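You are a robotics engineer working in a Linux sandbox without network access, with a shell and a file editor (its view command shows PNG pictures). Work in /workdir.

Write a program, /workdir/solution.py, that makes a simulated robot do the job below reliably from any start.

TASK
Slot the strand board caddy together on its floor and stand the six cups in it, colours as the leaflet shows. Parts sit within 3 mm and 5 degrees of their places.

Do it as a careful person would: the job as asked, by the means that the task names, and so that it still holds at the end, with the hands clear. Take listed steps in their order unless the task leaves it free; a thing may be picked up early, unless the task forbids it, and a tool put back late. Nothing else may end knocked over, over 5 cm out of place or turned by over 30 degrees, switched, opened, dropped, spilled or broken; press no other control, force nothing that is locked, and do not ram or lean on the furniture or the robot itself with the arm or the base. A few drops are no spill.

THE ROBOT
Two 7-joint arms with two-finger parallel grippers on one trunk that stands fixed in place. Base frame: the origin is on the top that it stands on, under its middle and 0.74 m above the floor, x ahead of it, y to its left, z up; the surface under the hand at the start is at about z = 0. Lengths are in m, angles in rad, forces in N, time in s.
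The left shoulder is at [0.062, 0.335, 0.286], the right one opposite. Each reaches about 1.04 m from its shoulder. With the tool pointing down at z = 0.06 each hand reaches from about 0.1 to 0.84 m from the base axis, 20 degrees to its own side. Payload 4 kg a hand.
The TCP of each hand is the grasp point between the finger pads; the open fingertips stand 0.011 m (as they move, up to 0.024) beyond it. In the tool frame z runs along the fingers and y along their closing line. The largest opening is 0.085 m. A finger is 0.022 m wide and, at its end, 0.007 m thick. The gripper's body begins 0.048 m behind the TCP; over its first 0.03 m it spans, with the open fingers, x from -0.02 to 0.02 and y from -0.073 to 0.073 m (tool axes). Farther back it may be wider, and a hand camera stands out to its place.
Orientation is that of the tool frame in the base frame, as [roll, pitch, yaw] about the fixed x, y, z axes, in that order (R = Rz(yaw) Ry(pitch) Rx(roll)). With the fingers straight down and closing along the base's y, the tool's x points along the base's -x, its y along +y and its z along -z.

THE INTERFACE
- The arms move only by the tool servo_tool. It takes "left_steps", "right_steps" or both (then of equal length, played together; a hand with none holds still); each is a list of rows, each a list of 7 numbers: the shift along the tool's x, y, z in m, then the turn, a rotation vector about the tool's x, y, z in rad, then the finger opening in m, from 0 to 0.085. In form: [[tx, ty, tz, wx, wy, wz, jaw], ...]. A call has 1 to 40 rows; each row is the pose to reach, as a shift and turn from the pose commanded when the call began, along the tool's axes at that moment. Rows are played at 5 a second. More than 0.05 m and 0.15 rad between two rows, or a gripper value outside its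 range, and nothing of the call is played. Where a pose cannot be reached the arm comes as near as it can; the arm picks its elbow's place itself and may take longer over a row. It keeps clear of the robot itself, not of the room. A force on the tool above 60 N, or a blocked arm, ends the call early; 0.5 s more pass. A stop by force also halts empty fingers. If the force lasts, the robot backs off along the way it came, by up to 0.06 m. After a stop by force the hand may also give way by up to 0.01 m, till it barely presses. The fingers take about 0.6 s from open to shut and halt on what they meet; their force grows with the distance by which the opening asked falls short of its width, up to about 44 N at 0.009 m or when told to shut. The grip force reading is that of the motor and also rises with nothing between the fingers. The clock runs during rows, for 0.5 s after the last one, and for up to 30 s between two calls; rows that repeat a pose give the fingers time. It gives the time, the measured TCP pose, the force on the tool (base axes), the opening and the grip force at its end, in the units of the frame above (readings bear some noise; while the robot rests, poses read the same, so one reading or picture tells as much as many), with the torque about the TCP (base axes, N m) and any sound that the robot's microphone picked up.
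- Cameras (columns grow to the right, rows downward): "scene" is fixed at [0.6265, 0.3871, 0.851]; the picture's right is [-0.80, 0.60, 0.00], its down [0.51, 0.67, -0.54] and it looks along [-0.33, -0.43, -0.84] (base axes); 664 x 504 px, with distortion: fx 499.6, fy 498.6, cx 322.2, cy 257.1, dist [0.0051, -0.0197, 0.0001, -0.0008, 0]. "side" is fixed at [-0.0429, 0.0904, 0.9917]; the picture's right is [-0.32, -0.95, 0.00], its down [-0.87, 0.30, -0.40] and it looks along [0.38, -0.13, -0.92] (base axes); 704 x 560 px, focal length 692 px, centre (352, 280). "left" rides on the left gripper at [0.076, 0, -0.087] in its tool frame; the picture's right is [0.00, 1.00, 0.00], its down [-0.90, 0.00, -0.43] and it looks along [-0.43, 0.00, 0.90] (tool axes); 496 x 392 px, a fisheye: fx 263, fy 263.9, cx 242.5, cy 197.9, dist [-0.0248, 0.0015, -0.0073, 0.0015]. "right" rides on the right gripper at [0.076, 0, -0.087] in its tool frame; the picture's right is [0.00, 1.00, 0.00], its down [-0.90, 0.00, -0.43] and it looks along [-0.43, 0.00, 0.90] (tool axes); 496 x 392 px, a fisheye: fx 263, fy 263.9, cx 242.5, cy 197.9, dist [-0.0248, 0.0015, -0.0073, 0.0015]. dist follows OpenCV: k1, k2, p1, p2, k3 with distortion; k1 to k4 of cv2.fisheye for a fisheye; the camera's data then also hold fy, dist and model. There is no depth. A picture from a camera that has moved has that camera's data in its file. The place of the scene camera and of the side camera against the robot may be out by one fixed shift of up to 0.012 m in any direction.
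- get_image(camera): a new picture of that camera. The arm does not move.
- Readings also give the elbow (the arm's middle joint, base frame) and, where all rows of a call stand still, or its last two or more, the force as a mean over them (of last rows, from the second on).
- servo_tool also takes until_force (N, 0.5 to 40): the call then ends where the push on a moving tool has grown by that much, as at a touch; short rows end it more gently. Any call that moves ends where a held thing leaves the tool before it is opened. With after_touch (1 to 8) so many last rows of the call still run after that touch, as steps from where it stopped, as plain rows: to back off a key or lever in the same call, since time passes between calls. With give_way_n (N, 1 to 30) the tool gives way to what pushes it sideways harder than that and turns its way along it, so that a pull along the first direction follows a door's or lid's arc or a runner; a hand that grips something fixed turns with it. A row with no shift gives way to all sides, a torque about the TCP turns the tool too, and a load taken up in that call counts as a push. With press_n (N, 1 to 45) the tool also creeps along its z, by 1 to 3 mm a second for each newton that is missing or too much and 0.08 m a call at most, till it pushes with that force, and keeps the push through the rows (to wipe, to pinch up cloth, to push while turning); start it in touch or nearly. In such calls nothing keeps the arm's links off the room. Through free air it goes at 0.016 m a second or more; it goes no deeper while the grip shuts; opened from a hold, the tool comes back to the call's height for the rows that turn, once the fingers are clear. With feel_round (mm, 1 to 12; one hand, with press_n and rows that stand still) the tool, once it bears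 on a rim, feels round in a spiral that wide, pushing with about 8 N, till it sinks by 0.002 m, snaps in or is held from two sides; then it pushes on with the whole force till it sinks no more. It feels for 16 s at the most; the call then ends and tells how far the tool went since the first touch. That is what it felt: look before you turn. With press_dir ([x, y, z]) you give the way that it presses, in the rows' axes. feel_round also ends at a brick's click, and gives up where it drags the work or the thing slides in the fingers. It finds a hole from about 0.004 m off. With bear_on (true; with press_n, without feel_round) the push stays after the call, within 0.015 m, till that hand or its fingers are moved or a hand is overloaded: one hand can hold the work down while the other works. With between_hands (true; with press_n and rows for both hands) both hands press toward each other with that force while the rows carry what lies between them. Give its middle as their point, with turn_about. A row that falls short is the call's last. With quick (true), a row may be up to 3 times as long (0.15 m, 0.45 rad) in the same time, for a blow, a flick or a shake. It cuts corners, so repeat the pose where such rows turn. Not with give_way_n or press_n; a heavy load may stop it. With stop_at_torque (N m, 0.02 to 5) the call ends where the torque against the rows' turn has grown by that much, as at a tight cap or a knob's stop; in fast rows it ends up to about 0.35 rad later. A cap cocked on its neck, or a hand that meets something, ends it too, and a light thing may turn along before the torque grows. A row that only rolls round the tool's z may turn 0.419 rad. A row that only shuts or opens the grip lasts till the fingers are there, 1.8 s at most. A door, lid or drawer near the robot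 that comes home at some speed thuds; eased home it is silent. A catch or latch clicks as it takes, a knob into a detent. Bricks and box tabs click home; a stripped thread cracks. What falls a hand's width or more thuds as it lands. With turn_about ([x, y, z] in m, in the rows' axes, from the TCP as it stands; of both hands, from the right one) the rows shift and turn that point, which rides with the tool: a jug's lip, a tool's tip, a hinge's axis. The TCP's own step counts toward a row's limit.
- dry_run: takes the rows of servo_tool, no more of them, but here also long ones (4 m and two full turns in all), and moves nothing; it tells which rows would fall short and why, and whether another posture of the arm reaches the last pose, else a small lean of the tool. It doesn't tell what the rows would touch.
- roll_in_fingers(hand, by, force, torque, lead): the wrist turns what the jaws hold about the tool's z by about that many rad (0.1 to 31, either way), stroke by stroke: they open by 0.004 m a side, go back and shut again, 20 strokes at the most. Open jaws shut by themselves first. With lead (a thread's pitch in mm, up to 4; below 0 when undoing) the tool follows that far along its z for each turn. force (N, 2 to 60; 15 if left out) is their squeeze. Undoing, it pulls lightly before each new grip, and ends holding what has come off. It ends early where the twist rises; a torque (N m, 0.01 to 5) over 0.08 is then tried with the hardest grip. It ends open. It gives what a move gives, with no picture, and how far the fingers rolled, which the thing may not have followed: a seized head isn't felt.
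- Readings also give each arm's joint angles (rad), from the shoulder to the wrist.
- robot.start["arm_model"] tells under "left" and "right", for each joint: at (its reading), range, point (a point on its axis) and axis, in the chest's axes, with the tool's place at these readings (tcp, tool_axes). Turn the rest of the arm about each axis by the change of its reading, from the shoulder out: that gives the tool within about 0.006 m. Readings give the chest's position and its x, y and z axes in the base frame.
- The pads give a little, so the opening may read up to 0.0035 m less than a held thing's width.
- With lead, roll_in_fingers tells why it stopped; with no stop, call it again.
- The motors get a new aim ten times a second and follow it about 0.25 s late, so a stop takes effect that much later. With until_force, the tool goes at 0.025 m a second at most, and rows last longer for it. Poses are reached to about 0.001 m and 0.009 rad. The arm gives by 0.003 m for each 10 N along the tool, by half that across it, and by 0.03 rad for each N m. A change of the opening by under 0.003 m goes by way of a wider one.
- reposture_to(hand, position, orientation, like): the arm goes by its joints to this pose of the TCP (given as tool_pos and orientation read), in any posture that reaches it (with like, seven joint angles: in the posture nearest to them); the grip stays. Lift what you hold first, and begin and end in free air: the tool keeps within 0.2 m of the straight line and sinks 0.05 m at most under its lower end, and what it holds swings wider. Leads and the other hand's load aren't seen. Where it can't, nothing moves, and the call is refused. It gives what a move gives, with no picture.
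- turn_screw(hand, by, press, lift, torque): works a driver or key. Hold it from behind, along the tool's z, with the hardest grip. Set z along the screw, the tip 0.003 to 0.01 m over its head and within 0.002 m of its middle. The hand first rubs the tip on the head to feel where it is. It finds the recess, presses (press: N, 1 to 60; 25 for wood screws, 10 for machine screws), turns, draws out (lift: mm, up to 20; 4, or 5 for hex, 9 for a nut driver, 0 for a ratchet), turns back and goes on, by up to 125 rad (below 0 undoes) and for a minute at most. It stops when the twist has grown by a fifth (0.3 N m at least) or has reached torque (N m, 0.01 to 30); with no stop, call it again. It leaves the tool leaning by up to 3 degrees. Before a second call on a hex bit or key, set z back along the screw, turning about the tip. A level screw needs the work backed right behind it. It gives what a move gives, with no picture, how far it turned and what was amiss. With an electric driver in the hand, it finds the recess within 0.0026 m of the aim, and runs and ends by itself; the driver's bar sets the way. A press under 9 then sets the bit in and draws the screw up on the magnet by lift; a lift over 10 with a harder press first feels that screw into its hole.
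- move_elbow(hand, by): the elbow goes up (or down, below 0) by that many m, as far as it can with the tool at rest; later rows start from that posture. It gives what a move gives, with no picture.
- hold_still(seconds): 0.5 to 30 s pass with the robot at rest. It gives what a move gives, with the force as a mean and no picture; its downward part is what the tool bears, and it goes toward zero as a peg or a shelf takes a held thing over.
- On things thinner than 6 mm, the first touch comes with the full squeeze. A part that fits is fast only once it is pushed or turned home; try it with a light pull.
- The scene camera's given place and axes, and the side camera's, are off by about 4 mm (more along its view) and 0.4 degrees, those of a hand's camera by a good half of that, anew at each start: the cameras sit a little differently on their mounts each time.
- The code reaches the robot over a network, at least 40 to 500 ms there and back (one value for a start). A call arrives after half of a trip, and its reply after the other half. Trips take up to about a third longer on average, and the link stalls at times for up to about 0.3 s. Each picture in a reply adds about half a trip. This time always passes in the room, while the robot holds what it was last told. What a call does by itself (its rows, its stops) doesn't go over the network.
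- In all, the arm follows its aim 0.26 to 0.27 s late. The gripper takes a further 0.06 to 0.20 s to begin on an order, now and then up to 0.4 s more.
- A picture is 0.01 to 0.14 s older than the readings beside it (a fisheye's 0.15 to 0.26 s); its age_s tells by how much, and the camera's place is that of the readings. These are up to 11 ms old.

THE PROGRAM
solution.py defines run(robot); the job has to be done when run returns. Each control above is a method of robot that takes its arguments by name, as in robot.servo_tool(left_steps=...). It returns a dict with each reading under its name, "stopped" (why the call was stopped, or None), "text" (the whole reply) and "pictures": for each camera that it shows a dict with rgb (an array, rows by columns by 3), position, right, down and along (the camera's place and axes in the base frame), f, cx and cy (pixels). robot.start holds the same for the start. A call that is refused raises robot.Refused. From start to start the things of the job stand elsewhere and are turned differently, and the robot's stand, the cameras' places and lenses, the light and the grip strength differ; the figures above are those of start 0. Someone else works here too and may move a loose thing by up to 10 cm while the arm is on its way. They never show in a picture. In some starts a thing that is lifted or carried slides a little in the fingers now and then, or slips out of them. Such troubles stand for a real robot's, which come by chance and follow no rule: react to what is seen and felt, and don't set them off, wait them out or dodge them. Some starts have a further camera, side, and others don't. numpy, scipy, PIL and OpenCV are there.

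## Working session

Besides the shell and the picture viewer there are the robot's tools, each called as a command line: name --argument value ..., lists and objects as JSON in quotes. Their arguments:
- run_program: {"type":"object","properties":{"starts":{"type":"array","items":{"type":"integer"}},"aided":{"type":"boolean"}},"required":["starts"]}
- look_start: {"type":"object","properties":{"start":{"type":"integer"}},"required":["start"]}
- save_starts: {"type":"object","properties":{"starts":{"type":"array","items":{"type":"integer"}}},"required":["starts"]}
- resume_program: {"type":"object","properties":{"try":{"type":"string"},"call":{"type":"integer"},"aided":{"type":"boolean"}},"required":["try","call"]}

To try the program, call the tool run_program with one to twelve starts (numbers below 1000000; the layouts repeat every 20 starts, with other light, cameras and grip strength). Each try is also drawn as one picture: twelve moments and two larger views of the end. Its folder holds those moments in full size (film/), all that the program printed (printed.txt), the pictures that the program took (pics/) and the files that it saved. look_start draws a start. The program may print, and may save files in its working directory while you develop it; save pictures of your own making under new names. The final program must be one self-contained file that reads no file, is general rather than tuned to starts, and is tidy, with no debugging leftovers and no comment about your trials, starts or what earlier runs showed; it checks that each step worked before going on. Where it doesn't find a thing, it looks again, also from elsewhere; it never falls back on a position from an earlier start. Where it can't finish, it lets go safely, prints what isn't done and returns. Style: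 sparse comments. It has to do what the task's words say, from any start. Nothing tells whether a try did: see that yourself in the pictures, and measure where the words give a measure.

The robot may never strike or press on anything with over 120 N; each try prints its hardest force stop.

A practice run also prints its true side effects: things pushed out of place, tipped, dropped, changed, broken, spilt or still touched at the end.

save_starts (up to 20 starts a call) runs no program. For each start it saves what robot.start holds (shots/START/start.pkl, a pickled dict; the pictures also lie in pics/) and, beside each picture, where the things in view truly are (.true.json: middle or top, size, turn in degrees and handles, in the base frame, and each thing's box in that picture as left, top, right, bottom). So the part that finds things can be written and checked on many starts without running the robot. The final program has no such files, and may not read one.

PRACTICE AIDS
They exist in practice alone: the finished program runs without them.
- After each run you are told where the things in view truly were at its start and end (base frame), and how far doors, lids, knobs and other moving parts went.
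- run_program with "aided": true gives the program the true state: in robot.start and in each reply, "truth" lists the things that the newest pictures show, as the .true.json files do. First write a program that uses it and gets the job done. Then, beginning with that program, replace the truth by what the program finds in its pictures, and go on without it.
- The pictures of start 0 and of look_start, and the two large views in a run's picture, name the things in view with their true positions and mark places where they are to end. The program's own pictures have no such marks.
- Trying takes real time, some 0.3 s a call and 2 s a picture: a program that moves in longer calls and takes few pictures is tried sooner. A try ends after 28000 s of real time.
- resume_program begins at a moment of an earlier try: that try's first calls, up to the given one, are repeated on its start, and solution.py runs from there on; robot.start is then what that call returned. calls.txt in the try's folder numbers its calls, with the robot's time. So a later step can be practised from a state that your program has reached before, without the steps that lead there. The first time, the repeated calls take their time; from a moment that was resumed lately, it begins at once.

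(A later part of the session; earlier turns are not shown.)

```bash
cd /workdir && cat src/f_watch.py src/e_driver.py
```

```text
# ---------------------------------------------------------------- keeping track

IN_FINGERS = np.array([0.003, 0.0005, 0.006, 0.005, 0.06, 0.005])


class Watcher(Driver):
    """Finds the things and follows where they go."""

    def family(self, root):
        return [b for b in self.things if root in lineage(b)]

    def roots(self):
        return [b for b in self.things if b.parent is None and not b.astray and b.kind not in ('foot', 'leaflet')]

    def over(self, arm, point, z, yaw):
        way = point[:2] - arm.shoulder[:2]
        return arm.from_polar(np.clip(np.linalg.norm(way), 0.24, 0.64), np.arctan2(way[1], way[0]), z, yaw, 0, 0)

    def survey(self):
        views = [self.as_view(name, picture) for name, picture in self.robot.start['pictures'].items()]
        for arm in sorted(self.arms, key=lambda a: a.pose[1, 3] / a.shoulder[1]):
            self.get_ready(arm)
        for radius, bearing, yaw in ((0.27, -0.35, 1.9), (0.3, -0.6, -1.0), (0.4, 0.0, -1.9)):
            for arm in self.arms:
                side = np.sign(arm.shoulder[1])
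                for goal in (arm.from_polar(radius, bearing * side, 0.42, yaw * side, 0, 0), arm.ready):
                    if self.travel(arm, goal):
                        views.append(self.view(arm.name))
            views += [self.view(name) for name in self.fixed]
            found = Findings(views)
            LOG('survey', views, found)
            if not found.missing:
                break
        else:
            raise Trouble('not found: ' + ', '.join(found.missing))
        self.found, self.floor, self.rack, self.walls = found, found.floor, found.rack, found.table
        self.things += [found.floor, found.rack] + found.boards + found.cups + found.leaflets
        for arm in sorted(self.arms, key=lambda a: -np.linalg.norm(a.shoulder - self.rack.pose[:3, 3])):
            self.take_arm(arm)
            self.calibrate(arm)

    def calibrate(self, arm):
        """See the floor from four sides to learn how the hand's camera sits."""
        for _ in range(3):
            views = []
            for yaw, z, back in ((1.9, 0.13, 0.0), (0.6, 0.2, 0.09), (-0.6, 0.13, 0.0), (-1.9, 0.2, 0.09)):
                goal = self.over(arm, self.floor.pose[:3, 3], z, yaw)
                if any(self.travel(arm, goal @ shift(x), 0.085) for x in (back, 0)):
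                    views.append(self.view(arm.name))
            fit = Fit(views, [self.floor], self.things, {self.floor: PLANAR, arm.mount: MOUNT_PLAY}, ROUGH)
            LOG('calibrate', arm, views, fit)
            if len(views) > 1 and min(fit.agreement(view=view)[0] for view in views) > 0.6:
                return
            fit.undo()
            self.search(arm, self.floor)
        raise Trouble(f'the {arm.name} camera does not agree with itself on the floor')

    def handy_arm(self, point, favoured, favour):
        return min(self.arms, key=lambda arm: abs(np.linalg.norm(arm.shoulder - point) - 0.5) - favour * (arm is favoured))

    def take_arm(self, arm):
        self.park(self.other(arm))
        self.unpark(arm)
        self.active = arm

    def rate(self, view, root, reaches):
        """Fit a thing to a view; gives how well its edges and colours bear the fit out, from 0 to 2."""
        family = self.family(root)
        fit = Fit([view], family, self.things, {root: PLANAR}, reaches)
        agreement, count = fit.agreement()
        self.last_fit = fit  # LOG
        return (agreement + likeness([view], family, self.things)[0]) * (count > 14 and agreement > 0.35)

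    def locate(self, view, root, reaches=ROUGH):
        """Measure a thing where it was, or else find it round there."""
        was = root.local
        best_score, best = self.rate(view, root, reaches), root.local
        LOG('look', None, view, self.last_fit)
        if best_score < 1.65:
            chart = Chart([view], was[:2, 3] - 0.32, was[:2, 3] + 0.32)
            twins = [b for b in self.things if b is not root and (b.kind, b.colour) == (root.kind, root.colour)]
            for _, T in standing_guesses(chart, root, 3):
                for turn in {'cup': (0, 0.5, -0.5), 'floor': (0,), 'rack': np.arange(4) * np.pi / 2}[root.kind]:
                    root.local = T @ flat(0, 0, turn)
                    score = self.rate(view, root, ROUGH) - 0.05
                    free = all(apart(root.pose, b.pose)[0] > 0.04 for b in twins) and apart(root.pose, was)[0] < 0.2
                    if free and score > best_score and likeness([view], self.family(root), self.things)[1] > 0.3:
                        best, best_score = root.local, score
            LOG('say', 'refind', str(root), mm(inv(was) @ best), best_score)
        root.local = best if best_score > 1.25 else was
        return best_score > 1.25

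    def search(self, arm, root):
        """Look for a thing from higher up and from other sides."""
        for z, yaw in ((0.3, 0.0), (0.34, 1.7), (0.34, -1.7)):
            if self.travel(arm, self.over(arm, root.pose[:3, 3], z, yaw)):
                if self.locate(self.view(arm.name), root):
                    return
        if root.kind != 'cup':
            raise Trouble(f'the {root} is not to be seen')
        self.find_fallen(arm, root, [root.middle])

    def stereo_pairs(self, arm, spot, height):
        pairs = []
        for yaw in (1.9, 0, -1.9):
            goals = [self.over(arm, spot, height, yaw) @ shift(0.024, y) for y in (-0.025, 0.025)]
            pairs.append([self.view(arm.name) for goal in goals if self.travel(arm, goal, 0.085)])
        return [pair for pair in pairs if len(pair) == 2]

    def find_fallen(self, arm, body, spots):
        """Find a thing that may lie anyhow, first near these spots and then all round them."""
        body.parent, body.astray = None, True
        self.things = [b for b in self.things if b is not body]
        spots = list(spots) + [spots[0] + (x, y, 0) for x, y in ((0, 0.2), (0, -0.2), (0.15, 0), (-0.15, 0))]
        for attempt in range(8):
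            spot = np.r_[spots[0][:2], 0.03]
            if attempt > 1:
                arm = self.handy_arm(spot, self.other(arm), 0.15 * (attempt == 2))
            self.take_arm(arm)
            pairs = self.stereo_pairs(arm, spot, 0.2) or self.stereo_pairs(arm, spot, 0.3)
            for view in itertools.chain(*pairs): LOG('keep', view, 'fallen')
            for root in self.roots() if pairs else ():
                sights = [likeness(pair[:1], self.family(root), self.things)[1] for pair in pairs]
                if max(sights) > 0.6 and np.linalg.norm(root.middle - spot) < 0.3:
                    self.locate(pairs[np.argmax(sights)][0], root)
            score = (find_cup if body.kind == 'cup' else find_board)(body, pairs, self.things, spot) if pairs else 0
            LOG('say', 'NOTE found', str(body), '%.2f' % score, np.round(body.middle * 1000), body.pose[:3, 2].round(2), 'spot', np.round(spot * 1000))
            off = np.linalg.norm((body.middle - spot)[:2])
            if score > (1.45 if body.kind == 'cup' else 1.0) and off < 0.14:
                self.things.append(body)
                return
            spots = [body.middle] + spots[1:] if score > 0.9 and off > 0.07 else spots[1:] + spots[:1]
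        raise Trouble(f'the {body} has fallen and is not to be seen')

    def look_round(self, arm, body, above, jaw):
        """Measure a thing that is astray from about the pose above its grip; False if it is not as expected."""
        views = [self.view(arm.name) for y in (-0.035, 0.035, 0) if self.travel(arm, above @ shift(0, y), jaw)]
        other, was = self.other(arm), body.local
        scene, pads = self.things + [hand_body(other.pose, other.opening)], shift(z=tip_reach(other.opening) - 0.004)
        pivots = sorted(0.1 * np.arange(-12, 13), key=abs) if body is other.held else [0]
        for angle in pivots:
            body.local = pads @ frame(turn=(0, angle, 0)) @ inv(pads) @ was
            fit = Fit(views, [body], scene, {body: ANY_WAY / 3}, ROUGH)
            agreement, count = fit.agreement()
            LOG('look', arm, views, fit) if not angle or agreement > 0.7 else 0
            if agreement >= (0.7 if angle else 0.5) and count >= 30:
                LOG('say', 'NOTE pivoted', angle, mm(body.local @ inv(was))) if body is other.held else 0
                return True
        body.local = was
        return False

    def watch(self, view):
        """Follow things that are no longer where they stood; gives those that cannot be found in this view."""
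        gone = []
        for root in self.roots():
            share, sight = likeness([view], self.family(root), self.things)
            if sight > 0.5 and share < 0.5 + 0.1 * (root.kind != 'cup'):
                LOG('say', 'amiss', str(root), share, sight)
                if not self.locate(view, root):
                    gone.append(root)
        return gone

    def follow_held(self, arm, view):
        body = arm.held
        was = body.local
        if arm.grain is None:
            pads = Body('cup', np.eye(4), arm)
            body.parent = pads
            match = Fit([view], [body], self.things, {pads: IN_FINGERS}, ROUGH[1:]).agreement()[0]
            slide = twist(pads.local)
            turned, sunk = abs(slide[4]) > 0.055, arm.pose[2, :3] @ slide[:3] < -0.003
            body.parent = arm
            if match > 0.6 and (turned or sunk):
                body.local = frame(slide[:3], slide[3:] * turned) @ was
        else:
            pose, match = arm.grain.slid(view, was)
            body.local = pose if match > 0.25 else was
        LOG('held', body, was, match)

    def glance(self, arm, root):
        """Measure anew what the hand holds and the thing that it touches."""
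        view = self.view(arm.name)
        self.follow_held(arm, view)
        fit = Fit([view], self.family(root), self.things, {root: PLANAR}, FINE)
        LOG('look', arm, view, fit)
        if fit.agreement()[0] < 0.55:
            fit.undo()

    def look(self, arm, root, reaches=FINE):
        """Measure a thing, and what the hand holds, anew; False if the thing was far from where it stood."""
        view, was = self.view(arm.name), root.pose
        if arm.held:
            self.follow_held(arm, view)
        gone = self.watch(view) if self.locate(view, root, reaches) else [root]
        if gone:
            self.rise(arm, 0.05)
        for thing in gone:
            if thing is root or not arm.held:
                self.search(arm, thing)
        gone = [thing for thing in gone if thing is root or not arm.held]
        return not gone and apart(was, root.pose)[0] < 0.012


class Driver:
    """Moves the arms and takes pictures."""

    def __init__(self, robot):
        self.robot = robot
        self.arms = [Arm(name, robot.start) for name in ('left', 'right')]
        self.fixed = {name: Mount() for name in robot.start['pictures'] if name not in ('left', 'right')}
        self.things = [Body('foot', np.eye(4), colour='robot')]
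        self.walls = np.array([0.68, max(0.435, self.arms[0].pose[1, 3] + 0.3)])
        self.reply, self.active, self.latest = robot.start, None, None

    def other(self, arm):
        return self.arms[1 - self.arms.index(arm)]

    def note(self, reply):
        self.reply = reply
        for arm in self.arms:
            arm.update(reply)
        return reply['stopped']

    def room(self, arm, without=None, beyond=0.0):
        other = self.other(arm)
        bodies = [b for b in self.things if b not in (without, arm.held)] + [hand_body(other.pose, other.opening)]
        return Room(bodies, other.capsules(other.joints)[:4], self.walls + beyond)

    def play(self, arm, poses, rest=0, **options):
        """Follow the poses; gives the reason if the arm was stopped."""
        poses, stopped = list(poses) or [arm.aim], None
        poses += poses[-1:] * rest
        while poses and not stopped:
            n = next((i for i, T in enumerate(poses[:40]) if apart(arm.aim, T)[1] > 2.9), 40)
            part, poses = poses[:n], poses[n:]
            way = [arm.aim] + part
            rows = [[*map(float, twist(inv(arm.aim) @ T)), float(arm.jaw)] for T in part]
            stopped = self.note(self.robot.servo_tool(**{arm.name + '_steps': rows}, **options))
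            if stopped and 'lies on the row' in stopped:
                marks = [blend(a, b)(f) for a, b in zip(way, way[1:]) for f in np.linspace(0, 1, 11)]
                arm.aim = min(marks, key=lambda T: np.dot(apart(T, arm.pose), (1, 0.02)))
            else:
                arm.aim = arm.pose if stopped else part[-1]
            LOG('stopped', arm, stopped, options)
            self.check_holds(arm, way)
        return stopped

    def check_holds(self, moved, way):
        for arm in self.arms:
            if arm.held and arm.opening < 0.5 * arm.grip.width:
                way = way if arm is moved else [arm.pose]
                now = np.argmin([apart(T, arm.pose)[0] for T in way])
                raise Lost(arm, [way[max(0, now - rows)][:3, 3] for rows in (3, 9, 0)])

    @staticmethod
    def trim(arm, share=1.0):
        """In free air, take up what the commanded pose has drifted from the measured one."""
        arm.aim = blend(arm.aim, arm.pose)(share)

    def settle(self, arm, goal, slack=0.004):
        for _ in range(4):
            if np.all(np.less(apart(arm.pose, goal), (slack, 6 * slack))):
                self.trim(arm, 0.7)
                return True
            before = arm.pose
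            if self.play(arm, [arm.aim], rest=3):
                return False
            if np.all(np.less(apart(arm.pose, before), (0.0004, 0.002))):
                if apart(arm.pose, goal)[0] > 0.03:
                    break
                self.trim(arm)
                if self.play(arm, straight(arm.aim, goal), rest=2):
                    return False
        self.trim(arm)
        return np.all(np.less(apart(arm.pose, goal), (2 * slack, 12 * slack)))

    def glide(self, arm, poses):
        stopped = self.play(arm, poses, rest=3)
        if stopped:
            raise Trouble(f'the {arm.name} arm was stopped on its way: {stopped}')

    def rise(self, arm, height, way=(0, 0, 1)):
        """Straight up, or along the given way, slowly at first."""
        clear, end = (shift(*np.multiply(way, d)) @ arm.aim for d in (min(height, 0.03), height))
        self.play(arm, straight(arm.aim, clear, 0.008) + straight(clear, end), rest=2)

    def lift_elbow(self, arm, slack):
        way = arm.elbow(arm.elbow_up(arm.joints)) - arm.elbow(arm.joints)
        if np.linalg.norm(way) > slack:
            with contextlib.suppress(self.robot.Refused):
                self.note(self.robot.move_elbow(hand=arm.name, by=float(way[2] + 0.02)))
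            self.trim(arm)

    def travel(self, arm, goal, jaw=None):
        """Go to a pose through free air; False if there is no clear way."""
        width = arm.opening if arm.held else jaw or arm.jaw
        load = None if arm.held is None else apply(arm.held.local, arm.held.shape.skin)
        room = self.room(arm)
        for attempt in range(5):
            self.lift_elbow(arm, 0.015 if attempt else 0.08)
            if found := room.route(arm, arm.joints, arm.aim, goal, width, load):
                arm.jaw, start = jaw or arm.jaw, arm.aim
                self.glide(arm, found[0])
                LOG('joints', arm, found[1])
                arrived = self.settle(arm, goal)
                if not arrived:
                    self.retrace(arm, [start] + found[0])
                return arrived
            if attempt in (1, 2, 3):  # The elbow drifts on a long way: go half of it and lift the elbow anew.
                wider = self.room(arm, beyond=0.05 * bool(arm.held))
                if not (ideal := wider.route(arm, arm.elbow_up(arm.joints), arm.aim, goal, width, load)):
                    break
                half = ideal[0][:len(ideal[0]) // 2]
                if room.trace(arm, arm.joints, half, width, -0.002, load) is not None:
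                    LOG('say', 'NOTE half way')
                    arm.jaw = jaw or arm.jaw
                    self.glide(arm, half)
        return False

    def retrace(self, arm, way):
        """Go back along a way that the arm could not follow to its end."""
        now = np.argmin([np.dot(apart(T, arm.pose), (1, 0.1)) for T in way])
        LOG('say', 'NOTE retrace', now, len(way), mm(arm.pose), arm.joints.round(2))
        self.trim(arm)
        self.glide(arm, straight(arm.aim, way[now]) + way[:now][::-1])
        self.settle(arm, way[0])

    def set_jaw(self, arm, jaw):
        arm.jaw = jaw
        self.play(arm, [arm.aim], rest=3)

    def as_view(self, name, picture):
        links = POLE + [link for arm in self.arms for link in arm.capsules(arm.joints)[:3 if arm.name == name else 5]]
        if name in self.fixed:
            return View(picture, self.fixed[name], links=links)
        arm = next(arm for arm in self.arms if arm.name == name)
        arm.pose = camera_pose(picture) @ inv(arm.camera)
        return View(picture, arm.mount, arm.pose, arm.opening, links)

    def view(self, name):
        self.latest = self.as_view(name, self.robot.get_image(camera=name)['pictures'][name])
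        return self.latest

    def unpark(self, arm):
        if apart(arm.aim, arm.parked)[0] < 0.03:
            self.glide(arm, arm.sweep(arm.joints, arm.aim, arm.ready))

    def get_ready(self, arm):
        """Draw the hand up and in, and bring the arm to its ready pose with the elbow on top."""
        radius, bearing, z, *turn = arm.polar(arm.aim)
        self.glide(arm, straight(arm.aim, arm.from_polar(min(radius, 0.48), bearing, max(z, 0.38), *turn)))
        twisted = arm.joints[1] < 0 or abs(arm.joints[2]) > 1
        if twisted or not self.travel(arm, arm.ready) or np.abs(arm.joints - arm.ready_joints).max() > 0.7:
            self.reposture(arm)

    def reposture(self, arm):
        orientation = Rotation.from_matrix(arm.ready[:3, :3]).as_euler('xyz')
        try:
            self.note(self.robot.reposture_to(hand=arm.name, position=arm.ready[:3, 3].tolist(),
                                              orientation=orientation.tolist(), like=arm.ready_joints.tolist()))
        except self.robot.Refused as refusal:
            raise Trouble(f'the {arm.name} arm cannot get out of the way') from refusal
        LOG('say', 'NOTE reposture', arm.name, arm.joints.round(2), arm.ready_joints.round(2))
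        self.trim(arm)

    def withdraw(self, arm):
        if not self.travel(arm, arm.ready):
            LOG('say', 'NOTE withdraw', arm.name, mm(arm.pose), arm.joints.round(2))
            self.rise(arm, max(0.0, 0.22 - arm.aim[2, 3]))
            self.get_ready(arm)

    def park(self, arm):
        if apart(arm.aim, arm.parked)[0] > 0.03:
            self.withdraw(arm)
            self.lift_elbow(arm, 0.015)
            self.glide(arm, arm.sweep(arm.joints, arm.aim, arm.parked))
```

```bash
cd /workdir && sed -n 38,62p runs/047_start334/calls.txt | cut -c1-260; python - <<'E'
import cv2,numpy as np
d='runs/047_start334/pics/'
ims=[cv2.imread(d+n) for n in ['042_left.png','045_left.png','047_left.png','050_left.png']]
import os;print(sorted(os.listdir(d))[28:50])
cv2.imwrite('/tmp/m334.png',np.vstack([np.hstack(ims[:2]),np.hstack(ims[2:])]))
E
cat src/d_motion.py
```

```text
38 102.9 s get_image
39 105.3 s move_elbow
40 110.9 s servo_tool
41 113.8 s servo_tool
42 114.1 s get_image
43 124.2 s servo_tool
44 126.4 s servo_tool
45 126.6 s get_image
46 132.2 s servo_tool
47 134.5 s servo_tool
48 136.7 s servo_tool
49 139.9 s servo_tool
50 148.5 s reposture_to
51 153.9 s servo_tool
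52 154.2 s get_image
53 159.8 s servo_tool
54 160.0 s get_image
55 166.3 s servo_tool
56 168.3 s servo_tool
57 168.5 s get_image
58 172.0 s servo_tool
59 173.6 s move_elbow
60 179.1 s servo_tool
61 179.3 s get_image
62 181.4 s servo_tool
['042_left.json', '042_left.png', '045_left.json', '045_left.png', '047_left.json', '047_left.png', '050_left.json', '050_left.png', '055_left.json', '055_left.png', '059_left.json', '059_left.png', '069_left.json', '069_left.png', '072_left.json', '072_left.png', '076_left.json', '076_left.png', '081_left.json', '081_left.png', '089_left.json', '089_left.png']


# ---------------------------------------------------------------- arms

HAND_LENGTH, SAG = 0.3095, 0.012
POLE = [((0, 0, 0.1), (-0.14, 0, 0.57), 0.022), ((-0.14, 0, 0.57), (-0.13, 0, 0.8), 0.03),
        ((-0.11, -0.03, 0.84), (-0.11, 0.03, 0.84), 0.07)]


class Arm:
    def __init__(self, name, start):
        model, chest = start['arm_model'][name], np.array(start['chest position'])
        self.name, self.sign = name, np.sign(-model['axis'][6][2] * model['tool_axes'][2][2])
        self.zero, self.limits = np.array(model['at']), np.array(model['range'])
        self.points, self.axes = np.array(model['point']) + chest, unit(np.array(model['axis']))
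        self.home = frame(model['tcp'] + chest, Rotation.from_matrix(np.array(model['tool_axes']).T).as_rotvec())
        self.shoulder = np.r_[self.points[0, :2], self.points[1, 2]]
        self.mount, self.jaw, self.held, self.grip, self.grain = Mount(), 0.085, None, None, None
        self.update(start)
        self.aim, self.camera = self.pose, inv(self.pose) @ camera_pose(start['pictures'][name])
        inward = -0.15 * np.sign(self.shoulder[1])
        self.ready = self.from_polar(0.36, inward, 0.42, 0, 0, 0)
        self.parked = self.from_polar(0.2, inward, 0.82, 0, 0, 1.25)
        q = np.array([0, 0.3, 0, 1.5, 0, 1.34, 0])
        self.ready_joints = self.elbow_up(self.reach(q, self.sweep(q, self.forward(q)[0], self.ready)))
        self.park_joints = self.reach(self.ready_joints, self.sweep(self.ready_joints, self.ready, self.parked))

    def update(self, reply):
        def get(key):
            return np.array(reply[f'{self.name}_{key}'], float)
        self.pose = frame(get('tool_pos'), Rotation.from_euler('xyz', get('orientation')).as_rotvec())
        self.joints, self.opening = get('joint angles'), float(get('opening'))
        self.force, self.moment = get('force'), get('moment')  # LOG

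    def forward(self, q):
        turns = Rotation.from_rotvec(self.axes * (q - self.zero)[:, None]).as_matrix()
        T, points, axes = np.eye(4), np.zeros((7, 3)), np.zeros((7, 3))
        for i in range(7):
            points[i], axes[i] = T[:3, :3] @ self.points[i] + T[:3, 3], T[:3, :3] @ self.axes[i]
            T[:3, :3] = T[:3, :3] @ turns[i]
            T[:3, 3] = points[i] - T[:3, :3] @ self.points[i]
        return T @ self.home, points, axes

    @staticmethod
    def jacobian(T, points, axes):
        return np.vstack([np.cross(axes, T[:3, 3] - points).T, axes.T])

    def in_range(self, q, spare=0.0):
        room = np.minimum(q - self.limits[:, 0], self.limits[:, 1] - q) - spare
        return np.all(room > (0.15, 0.1, 0.15, 0.02, 0.15, 0.05, 0.15)) and q[3] > 0.3 + 3 * spare

    def follow(self, q, goal):
        """The joints after a short move by least joint motion, as the arm makes it; None if out of range."""
        for _ in range(8):
            T, points, axes = self.forward(q)
            error = np.r_[goal[:3, 3] - T[:3, 3], Rotation.from_matrix(goal[:3, :3] @ T[:3, :3].T).as_rotvec()]
            if np.abs(error).max() < 5e-4:
                return q if self.in_range(q) else None
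            J = self.jacobian(T, points, axes)
            q = q + J.T @ np.linalg.solve(J @ J.T + 1e-4 * np.eye(6), error)
        return None

    def elbow(self, q):
        return self.forward(q)[1][3]

    def elbow_up(self, q):
        """The posture for the same tool pose with the elbow at its highest."""
        goal = self.forward(q)[0]
        for _ in range(40):
            way = 0.12 * np.linalg.svd(self.jacobian(*self.forward(q)))[2][-1]
            near = [p for p in (self.follow(q + way, goal), self.follow(q - way, goal)) if p is not None]
            best = max([q] + near, key=lambda p: self.elbow(p)[2])
            if best is q:
                break
            q = best
        return q

    def capsules(self, q):
        """Column, upper arm, forearm, wrist and hand."""
        T, p, _ = self.forward(q)
        return [(self.shoulder * (1, 1, 0), self.shoulder, 0.048), (p[1], p[3], 0.055), (p[3], p[5], 0.05),
                (p[5], apply(T, (0, 0, -0.15)), 0.048), (apply(T, (0.015, 0, -0.15)), apply(T, (0.015, 0, -0.05)), 0.085)]

    def polar(self, T):
        """Wrist radius and bearing from the shoulder, tool height, tool yaw against the bearing, and tool lean."""
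        wrist = apply(T, (0, 0, -HAND_LENGTH)) - self.shoulder
        bearing = np.arctan2(wrist[1], wrist[0])
        axis = np.cross((0, 0, -1), T[:3, 2])
        lean = unit(axis) * np.arctan2(np.linalg.norm(axis), -T[2, 2])
        upright = frame(turn=-lean) @ T
        return np.r_[np.hypot(*wrist[:2]), bearing, T[2, 3], wrap(heading(upright) - bearing), (lean @ upright[:3, :3])[:2]]

    def from_polar(self, radius, bearing, z, yaw, *lean):
        T = flat(0, 0, bearing + yaw) @ DOWN @ frame(turn=(*lean, 0))
        T[:3, 3] = self.shoulder + radius * np.array([np.cos(bearing), np.sin(bearing), 0]) + HAND_LENGTH * T[:3, 2]
        T[2, 3] = z
        return T

    def sweep(self, q, start, goal, bulge=0.0, step=0.04, turn=0.13, upright=False):
        """Poses round the shoulder, with the tool turning the way that the wrist allows, maybe upright at half way."""
        a, b = self.polar(start), self.polar(goal)
        a[3] = self.sign * q[6] + wrap(a[3] - self.sign * q[6])
        out = np.r_[4 * bulge, 0, 0, 0, -2 * upright * (a + b)[4:]]
        return paced(lambda f: self.from_polar(*(a + f * (b - a) + f * (1 - f) * out)), step, turn)

    def reach(self, q, poses):
        for T in poses:
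            q = None if q is None else self.follow(q, T)
        return q

    def strain(self, T):
        """A rough cost of a tool pose; infinite where it is out of reach."""
        radius, bearing, _, yaw, *lean = self.polar(T)
        span = np.linalg.norm(apply(T, (0, 0, -HAND_LENGTH)) - self.shoulder)
        if not 0.256 < span < 0.715 or radius < 0.12 or abs(yaw) > 2.85 or abs(bearing) > 2.2 or T[2, 2] > 0.1:
            return np.inf
        other_column = np.linalg.norm(apply(T, gripper(0.04)[1][::4])[:, :2] - self.shoulder[:2] * (1, -1), axis=1).min()
        excess = np.maximum(0, [(0.31 - span) / 0.05, (span - 0.64) / 0.07, (abs(yaw) - 2.0) / 0.7, np.hypot(*lean) - 0.3,
                                (0.076 - other_column) / 0.007])
        return excess @ excess


def raised(T, dz):
    return shift(z=dz) @ T


def blend(A, B):
    turn = twist(inv(A) @ B)
    return lambda f: A @ frame(f * turn[:3], f * turn[3:])


def paced(way, step, turn):
    """Poses along way(0..1), at most step and turn apart, eased in and out."""
    marks = np.linspace(0, 1, 13)
    poses = [way(f) for f in marks]
    strides = np.array([apart(a, b) for a, b in zip(poses, poses[1:])])
    effort = np.r_[0, np.cumsum(np.maximum(strides[:, 0] / step, strides[:, 1] / turn))]
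    if effort[-1] < 1e-3:
        return []
    for n in itertools.count(1):
        pace = np.minimum(1, np.minimum(np.arange(1, n + 1), np.arange(n, 0, -1)) / 2.5)
        if pace.sum() >= effort[-1]:
            return [way(f) for f in np.interp(np.cumsum(pace) / pace.sum(), effort / effort[-1], marks)]


def straight(A, B, step=0.03, turn=0.1):
    return paced(blend(A, B), step, turn)


def segment_gap(points, a, b):
    a, along = np.asarray(a, float), np.subtract(b, a)
    t = np.clip((points - a) @ along / (along @ along), 0, 1)
    return np.linalg.norm(points - a - t[:, None] * along, axis=1)


class Room:
    """What one arm must keep clear of. Plans are made with room to spare."""

    def __init__(self, bodies, capsules, walls, spare=False):
        self.spare = spare
        self.bodies = [(placed_planes(b.shape.planes, b.pose), apply(b.pose, b.shape.corners)) for b in bodies]
        self.bodies = [(planes, c.min(axis=0), c.max(axis=0)) for planes, c in self.bodies]
        self.capsules, self.walls = POLE + capsules, walls
        self.other_arm = [(a, b, radius + 0.007) for a, b, radius in capsules]

    def gap(self, points, within):
        best = min(points[:, 2].min() + 0.002, (self.walls - points[:, :2]).min())
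        for planes, low, high in self.bodies:
            near = points[np.all((points > low - within) & (points < high + within), axis=1)]
            if len(near):
                best = min(best, gaps(planes, near).min())
        return best

    def robot_gap(self, points, own):
        return min(segment_gap(points, a, b).min() - r for a, b, r in self.capsules + own)

    def hand_clear(self, arm, T, jaw, margin, own=()):
        points = apply(T, gripper(jaw)[1])
        links = [(arm.shoulder * (1, 1, 0), arm.shoulder, 0.052), *own, *self.other_arm]
        return self.gap(points, 0.02) > margin and self.robot_gap(points[::3], links) > 0.004 + 0.002 * self.spare

    def clear(self, arm, q, T, jaw, margin, load=None, sag=0.0):
        if not arm.in_range(q, 0.06 * self.spare):
            return False
        links, extra = arm.capsules(q), 0.006 * self.spare
        for i, (a, b, radius) in enumerate(links[1:4]):
            points, own = np.linspace(a, b, 12), links[:1] if i == 2 else []
            if min(self.gap(points, 0.08), self.robot_gap(points, own) - 0.01) < radius + 0.008 + extra:
                return False
        if not self.hand_clear(arm, T, jaw, margin, links[1:2]):
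            return False
        if load is not None:
            points = apply(T, load)
            points = np.vstack([points, points - (0, 0, sag)]) if sag else points
            return self.gap(points, 0.02) > margin and self.robot_gap(points, links[:2]) > 0.015
        return True

    def trace(self, arm, q, poses, jaw, margin, load=None, sag=0.0):
        """The joints at the end of these poses, or None if one is out of reach or not clear."""
        for T in poses:
            q = arm.follow(q, T)
            if q is None or not self.clear(arm, q, T, jaw, margin, load, sag):
                return None
        return q

    def ridge(self, poses, points, margin):
        """The poses, each raised no more than it takes for these points of the tool to pass over things."""
        def need(T):
            hull = np.vstack([apply(T, points), apply(T, points) - (0, 0, SAG)])
            return next((rise for rise in np.arange(0, 0.2, 0.02) if self.gap(hull + (0, 0, rise), 0.02) > margin), 0.2)
        rows = np.arange(len(poses))
        ramps = np.array([need(T) for T in poses]) - 0.017 * np.maximum(0, np.abs(rows[:, None] - rows) - 1)
        rises = np.convolve(np.pad(ramps.max(axis=1), 1, 'edge'), np.ones(3) / 3, 'valid')
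        return [raised(T, rise) for T, rise in zip(poses, rises)]

    def crossings(self, arm, q, start, goal, jaw, load, margin):
        """Ways across to try; a load is carried as low as it can be."""
        pace = (0.04, 0.13) if load is None else (0.03, 0.11)
        lowest = max(start[2, 3], goal[2, 3]) if max(start[2, 3], goal[2, 3]) < 0.25 else min(start[2, 3], goal[2, 3])
        styles = [(0, False)] + [(0, True)] * int(max(start[2, 2], goal[2, 2]) > -0.97) + [(0.1, False), (-0.1, False)]
        for bulge, upright in styles:
            if load is not None:
                points = np.vstack([gripper(jaw)[1], load])
                ends = [goal] + [shift(0.012 * np.cos(a), 0.012 * np.sin(a)) @ goal for a in np.arange(8) * np.pi / 4]
                end = max(ends, key=lambda T: min(margin + 0.001, self.gap(apply(T, points), 0.02)))
                yield self.ridge([start] + arm.sweep(q, start, end, bulge, *pace, upright), points, margin)
            for rise in (0, 0.03, 0.06, 0.1, 0.15, 0.22):
                over = [raised(T, max(0, lowest + rise - T[2, 3])) for T in (start, goal)]
                yield over[:1] + arm.sweep(q, *over, bulge, *pace, upright)

    def route(self, arm, q, start, goal, jaw, load=None):
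        """The lowest clear way up, across and down: its poses and the joints at its end, or None."""
        step, spare = 0.04 if load is None else 0.03, 0.002 * self.spare
        end = arm.reach(q, arm.sweep(q, start, goal, 0, 0.08, 0.3))
        if end is not None and not self.clear(arm, end, goal, jaw, 0.001, load):
            return None
        for across in self.crossings(arm, q, start, goal, jaw, load, 0.013 + spare):
            legs = [(straight(start, across[0], step), -0.002, 0), (across[1:], 0.013 + spare, SAG),
                    (straight(across[-1], goal, step), 0.001 + spare, 0)]
            end = q
            for poses, margin, sag in legs:
                end = None if end is None else self.trace(arm, end, poses, jaw, margin, load, sag)
            if end is not None:
                return [T for leg in legs for T in leg[0]], end
        return None
```

View /tmp/m334.png

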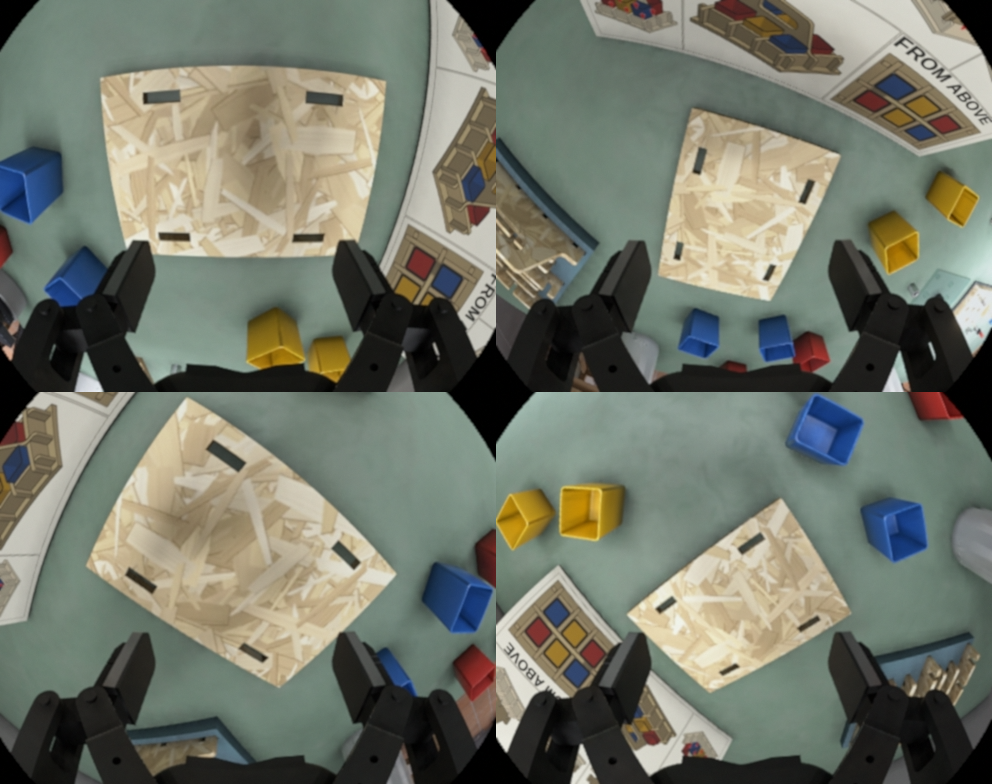

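```bash
cd /workdir && python - <<'E'
import cv2,numpy as np
d='runs/047_start334/'
ims=[cv2.imread(d+'fit%03d.jpg'%n) for n in (9,10,11,12)]
print([i.shape for i in ims])
ims=[cv2.resize(i,(744,588)) for i in ims]
cv2.imwrite('/tmp/m334.png',np.vstack([np.hstack(ims[:2]),np.hstack(ims[2:])]))
ims=[cv2.resize(cv2.imread(d+'pics/%03d_left.png'%n),(744,588)) for n in (55,59,69,72)]
cv2.imwrite('/tmp/m334b.png',np.vstack([np.hstack(ims[:2]),np.hstack(ims[2:])]))
E
ls runs/047_start334 | grep -v fit | grep -v view; cat runs/047_start334/printed.txt | head; cat dev_tail.py; cat t60.py
```

```text
[(784, 992, 3), (784, 992, 3), (784, 992, 3), (784, 992, 3)]
calls.txt
film
film.png
log.txt
pics
printed.txt
solution.py
survey.pkl
Stopped: the handle board cannot be brought to its place.
Not in place: cross board, handle board.


# ---- dev only
import pickle as _pk, time as _time
np.set_printoptions(suppress=True, linewidth=200)
def mm(T): t=twist(T); return np.round(np.r_[t[:3]*1000,t[3:]*1000],1)
_n=[0]
def dump(name,obj): _pk.dump(obj,open(name+'.pkl','wb'))
def pack(v): return dict(pic=v.data,hand=v.hand,jaw=v.jaw,mount=v.mount.local,tint=v.mount.tint,links=v.links)
def _draw(view,fit,scale=2):
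    im=cv2.resize(view.rgb,None,fx=scale,fy=scale,interpolation=cv2.INTER_CUBIC).clip(0,255).astype(np.uint8)
    for v,b,e in (fit.found if fit else []):
        if v is not view: continue
        p,r=fit.residual(v,b,e)
        for q,rr,w in zip(v.lens(p),r,e[3]): cv2.circle(im,tuple(np.int32(((q+0.5)*scale-0.5)*16).tolist()),14,(0,255,0) if abs(rr)<1 and w>0.15 else (255,0,255),-1,cv2.LINE_AA,4)
    return im[...,::-1]
JOB=[None]
def _state():
    j=JOB[0]
    return [(b.kind,b.colour,b.pose) for b in j.things]
def LOG(what,*a):
    j=JOB[0]; t=j.reply['t']
    if what in('look','calibrate'):
        arm,views,fit=a; views=views if isinstance(views,list) else [views]
        for v in views:
            _n[0]+=1
            cv2.imwrite('fit%03d.jpg'%_n[0],_draw(v,fit),[1,88])
            d=pack(v); d['things']=_state(); dump('view%03d'%_n[0],d)
        print('%.0f %s#%d'%(t,what,_n[0]),end='')
        for th in fit.free:
            print('',str(th) if isinstance(th,Body) else 'mount',mm(inv(fit.origin[th])@th.local),'sd',np.round(fit.spread[th]*1000,2),'ag %.2f %d'%fit.agreement(th if isinstance(th,Body) else None))
    elif what=='say': print('%.0f'%t,*a)
    else:
        arm,goal,stopped=a
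        R=arm.pose[:3,:3]
        print('%.0f %s'%(t,what),'err',mm(inv(goal)@arm.pose),'aim',mm(inv(goal)@arm.aim)[:3],'F',np.round(R.T@arm.force,1),'M',np.round(R.T@arm.moment,2),'op %.1f'%(arm.opening*1000),(stopped or '')[:60])
def from_truth(job,number):
    import json,glob
    seen={}
    for f in glob.glob('/workdir/shots/%d/pics/*.true.json'%(number%20)):
        for t in json.load(open(f))['things']: seen[(t['name'],tuple(t['centre']))]=t
    T=list(seen.values())
    def P(t,z=0): return flat(*t['centre'][:2],np.radians(t['yaw']),z)
    job.floor=Body('floor',P([t for t in T if t['name']=='caddy floor'][0],FLOOR_TOP))
    h=[t for t in T if t['name']=='handle board'][0]
    job.rack=Body('rack',P(h)@shift(0,-3*RACK_PITCH,0),colour='rack')
    job.boards=[Body(k,rack_slot(i,k),job.rack) for i,k in enumerate(RACK_ORDER)]
    job.cups=[Body('cup',P(t),colour=t['name'].split()[0]) for t in T if t['name'].endswith('parts cup')]
    job.things+=[job.floor,job.rack]+job.boards+job.cups
    for t in T:
        if t['name']=='caddy leaflet': job.things.append(Body('leaflet',P(t)@shift(0,-0.0965,0),colour='paper'))
def which_start(robot):
    import json,glob
    for s in range(20):
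        d=_pk.load(open('/workdir/shots/%d/start.pkl'%s,'rb'))
        if np.abs(np.array(d['left_tool_pos'])-robot.start['left_tool_pos']).max()<0.002: return s
def checkpoint(name):
    j=JOB[0]; r=j.robot; j.robot=None; rp=j.reply; j.reply={'t':rp['t']}
    _pk.dump(_freeze(j),open('/workdir/ck/%s.pkl'%name,'wb')); j.robot=r; j.reply=rp
    print('CHECKPOINT',name,'t',rp['t'])
class _Pick(_pk.Pickler):
    def persistent_id(self,o):
        if isinstance(o,Shape): return ('shape',[k for k,v in SHAPES.items() if v is o][0])
        if isinstance(o,type) and o.__name__ in globals() and globals()[o.__name__] is o and o.__module__==Body.__module__: return ('class',o.__name__)
class _Unpick(_pk.Unpickler):
    def persistent_load(self,p): return SHAPES[p[1]] if p[0]=='shape' else globals()[p[1]]
def _freeze(j):
    import io; f=io.BytesIO(); _Pick(f).dump(j); return f.getvalue()
def restore(name,robot):
    import io; j=_Unpick(io.BytesIO(_pk.load(open('/workdir/ck/%s.pkl'%name,'rb')))).load(); j.robot=robot; JOB[0]=j
    if robot is not None and 'left_tool_pos' in robot.start: j.note(robot.start)
    return j
_LOG0=LOG
def _LOG1(what,*a):
    if what=='trouble':
        import traceback; j=JOB[0]
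        print('%.0f TROUBLE'%j.reply['t'],a[0],j.reply['stopped'])
        if not isinstance(a[0],Trouble): print(traceback.format_exc()[-1500:])
        try:
            checkpoint('t%s'%which_start(j.robot))
            for n in list(j.fixed)+[a.name for a in j.arms if a is j.active]: _LOG1('keep',j.view(n),'end')
        except Exception: print(traceback.format_exc()[-500:])
    elif what=='keep':
        v,label=a; _n[0]+=1
        d=pack(v); d['things']=_state(); d['label']=label; dump('view%03d'%_n[0],d); cv2.imwrite('fit%03d.jpg'%_n[0],_draw(v,None),[1,88])
        print('   keep#%d'%_n[0],label)
    elif what=='joints':
        arm,q=a
        if np.abs(q-arm.joints).max()>0.15: print('   joints differ',np.round(arm.joints,2),'expected',np.round(q,2))
    elif what=='survey':
        views,f=a; dump('survey',[pack(v) for v in views]); print('survey',len(views),f.missing,f.pattern,f.table.round(2),len(f.leaflets))
    elif what=='stopped':
        arm,s,o=a
        if s and not ('until_force' in o and 'changed' in s): print('%.0f STOP'%JOB[0].reply['t'],s[:260],'op %.1f'%(arm.opening*1000),mm(arm.pose)[:3])
    elif what=='held':
        b,was,m=a; d=mm(b.local@inv(was))[[0,2,4]]
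        if np.abs(d*[1,1,0.1]).max()>0.8 or m<0.4: print('   SLID',d,'match %.2f'%m)
    else: _LOG0(what,*a)
def LOG(what,*a):
    import contextlib
    with open('log.txt','a') as f, contextlib.redirect_stdout(f): _LOG1(what,*a)
def revive(robot,path,number):
    """Job from a saved view of an earlier try (for resume_program)."""
    import types
    st=_pk.load(open('/workdir/shots/%d/start.pkl'%number,'rb')); d=_pk.load(open(path,'rb'))
    j=Job(types.SimpleNamespace(start=st)); j.robot=robot; JOB[0]=j; j.note(robot.start)
    for a in j.arms: a.aim=a.pose; a.mount.local=d['mount']; a.mount.fitted=True
    j.things=[Body(k,T,colour=c) for k,c,T in d['things']]
    j.floor,j.rack=j.things[1:3]; j.boards=j.things[3:10]
    for b in j.boards:
        near=np.linalg.norm(b.pose[:2,3]-j.floor.pose[:2,3])<0.11
        b.put(b.pose,j.floor if near else j.rack)
    return j
_run=run
def run(robot):
    import resource
    _run(robot); LOG('say','MEM',resource.getrusage(resource.RUSAGE_SELF).ru_maxrss//1024,resource.getrlimit(resource.RLIMIT_AS))
# offline: a job in the state of a saved view of a run
exec(open('fake.py').read().split('class Fit:')[0])
import pickle
def LOG(*a): pass
def survey_views(run):
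    out=[]; mounts={}
    for d in _pk.load(open(run+'/survey.pkl','rb')):
        key=(d['pic']['rgb'].shape, None if d['tint'] is None else tuple(np.round(d['tint'],5)))
        out.append(View(d['pic'],mounts.setdefault(key,Mount()),d['hand'],d['jaw'],d['links']))
    return out
def job_at(run,n):
    s=int(run.split('start')[1])
    job=Job(Fake(_pk.load(open(f'shots/{s%20}/start.pkl','rb')))); JOB[0]=job
    for a in job.arms: a.joints,a.aim,a.pose=a.park_joints,a.parked,a.parked
    job.things=B=[Body(k,T,colour=c) for k,c,T in _pk.load(open(run+'/view%03d.pkl'%n,'rb'))['things']]; job.floor,job.rack=B[1:3]
    job.found=Findings(survey_views(run)); job.walls=job.found.table
    for b in B[3:]:
        if b.kind in RACK_ORDER:
            if b.pose[2,2]<0.95: b.astray=True
            else: b.put(b.pose,job.floor if np.linalg.norm(b.pose[:2,3]-job.floor.pose[:2,3])<0.11 else job.rack)
    return job
def show(moves): return ' + '.join('%s w%.0f at %s lean %.2f/%.2f -> %s'%(m.arm.name,m.grip.width*1000,np.round(apply(m.grip.pose,(0,0,0.015))*1000),np.arccos(-m.poses()[1][2,2]),np.arccos(-m.poses()[3][2,2]),m.place.parent or mm(m.place.local)[:3]) for m in moves)
```

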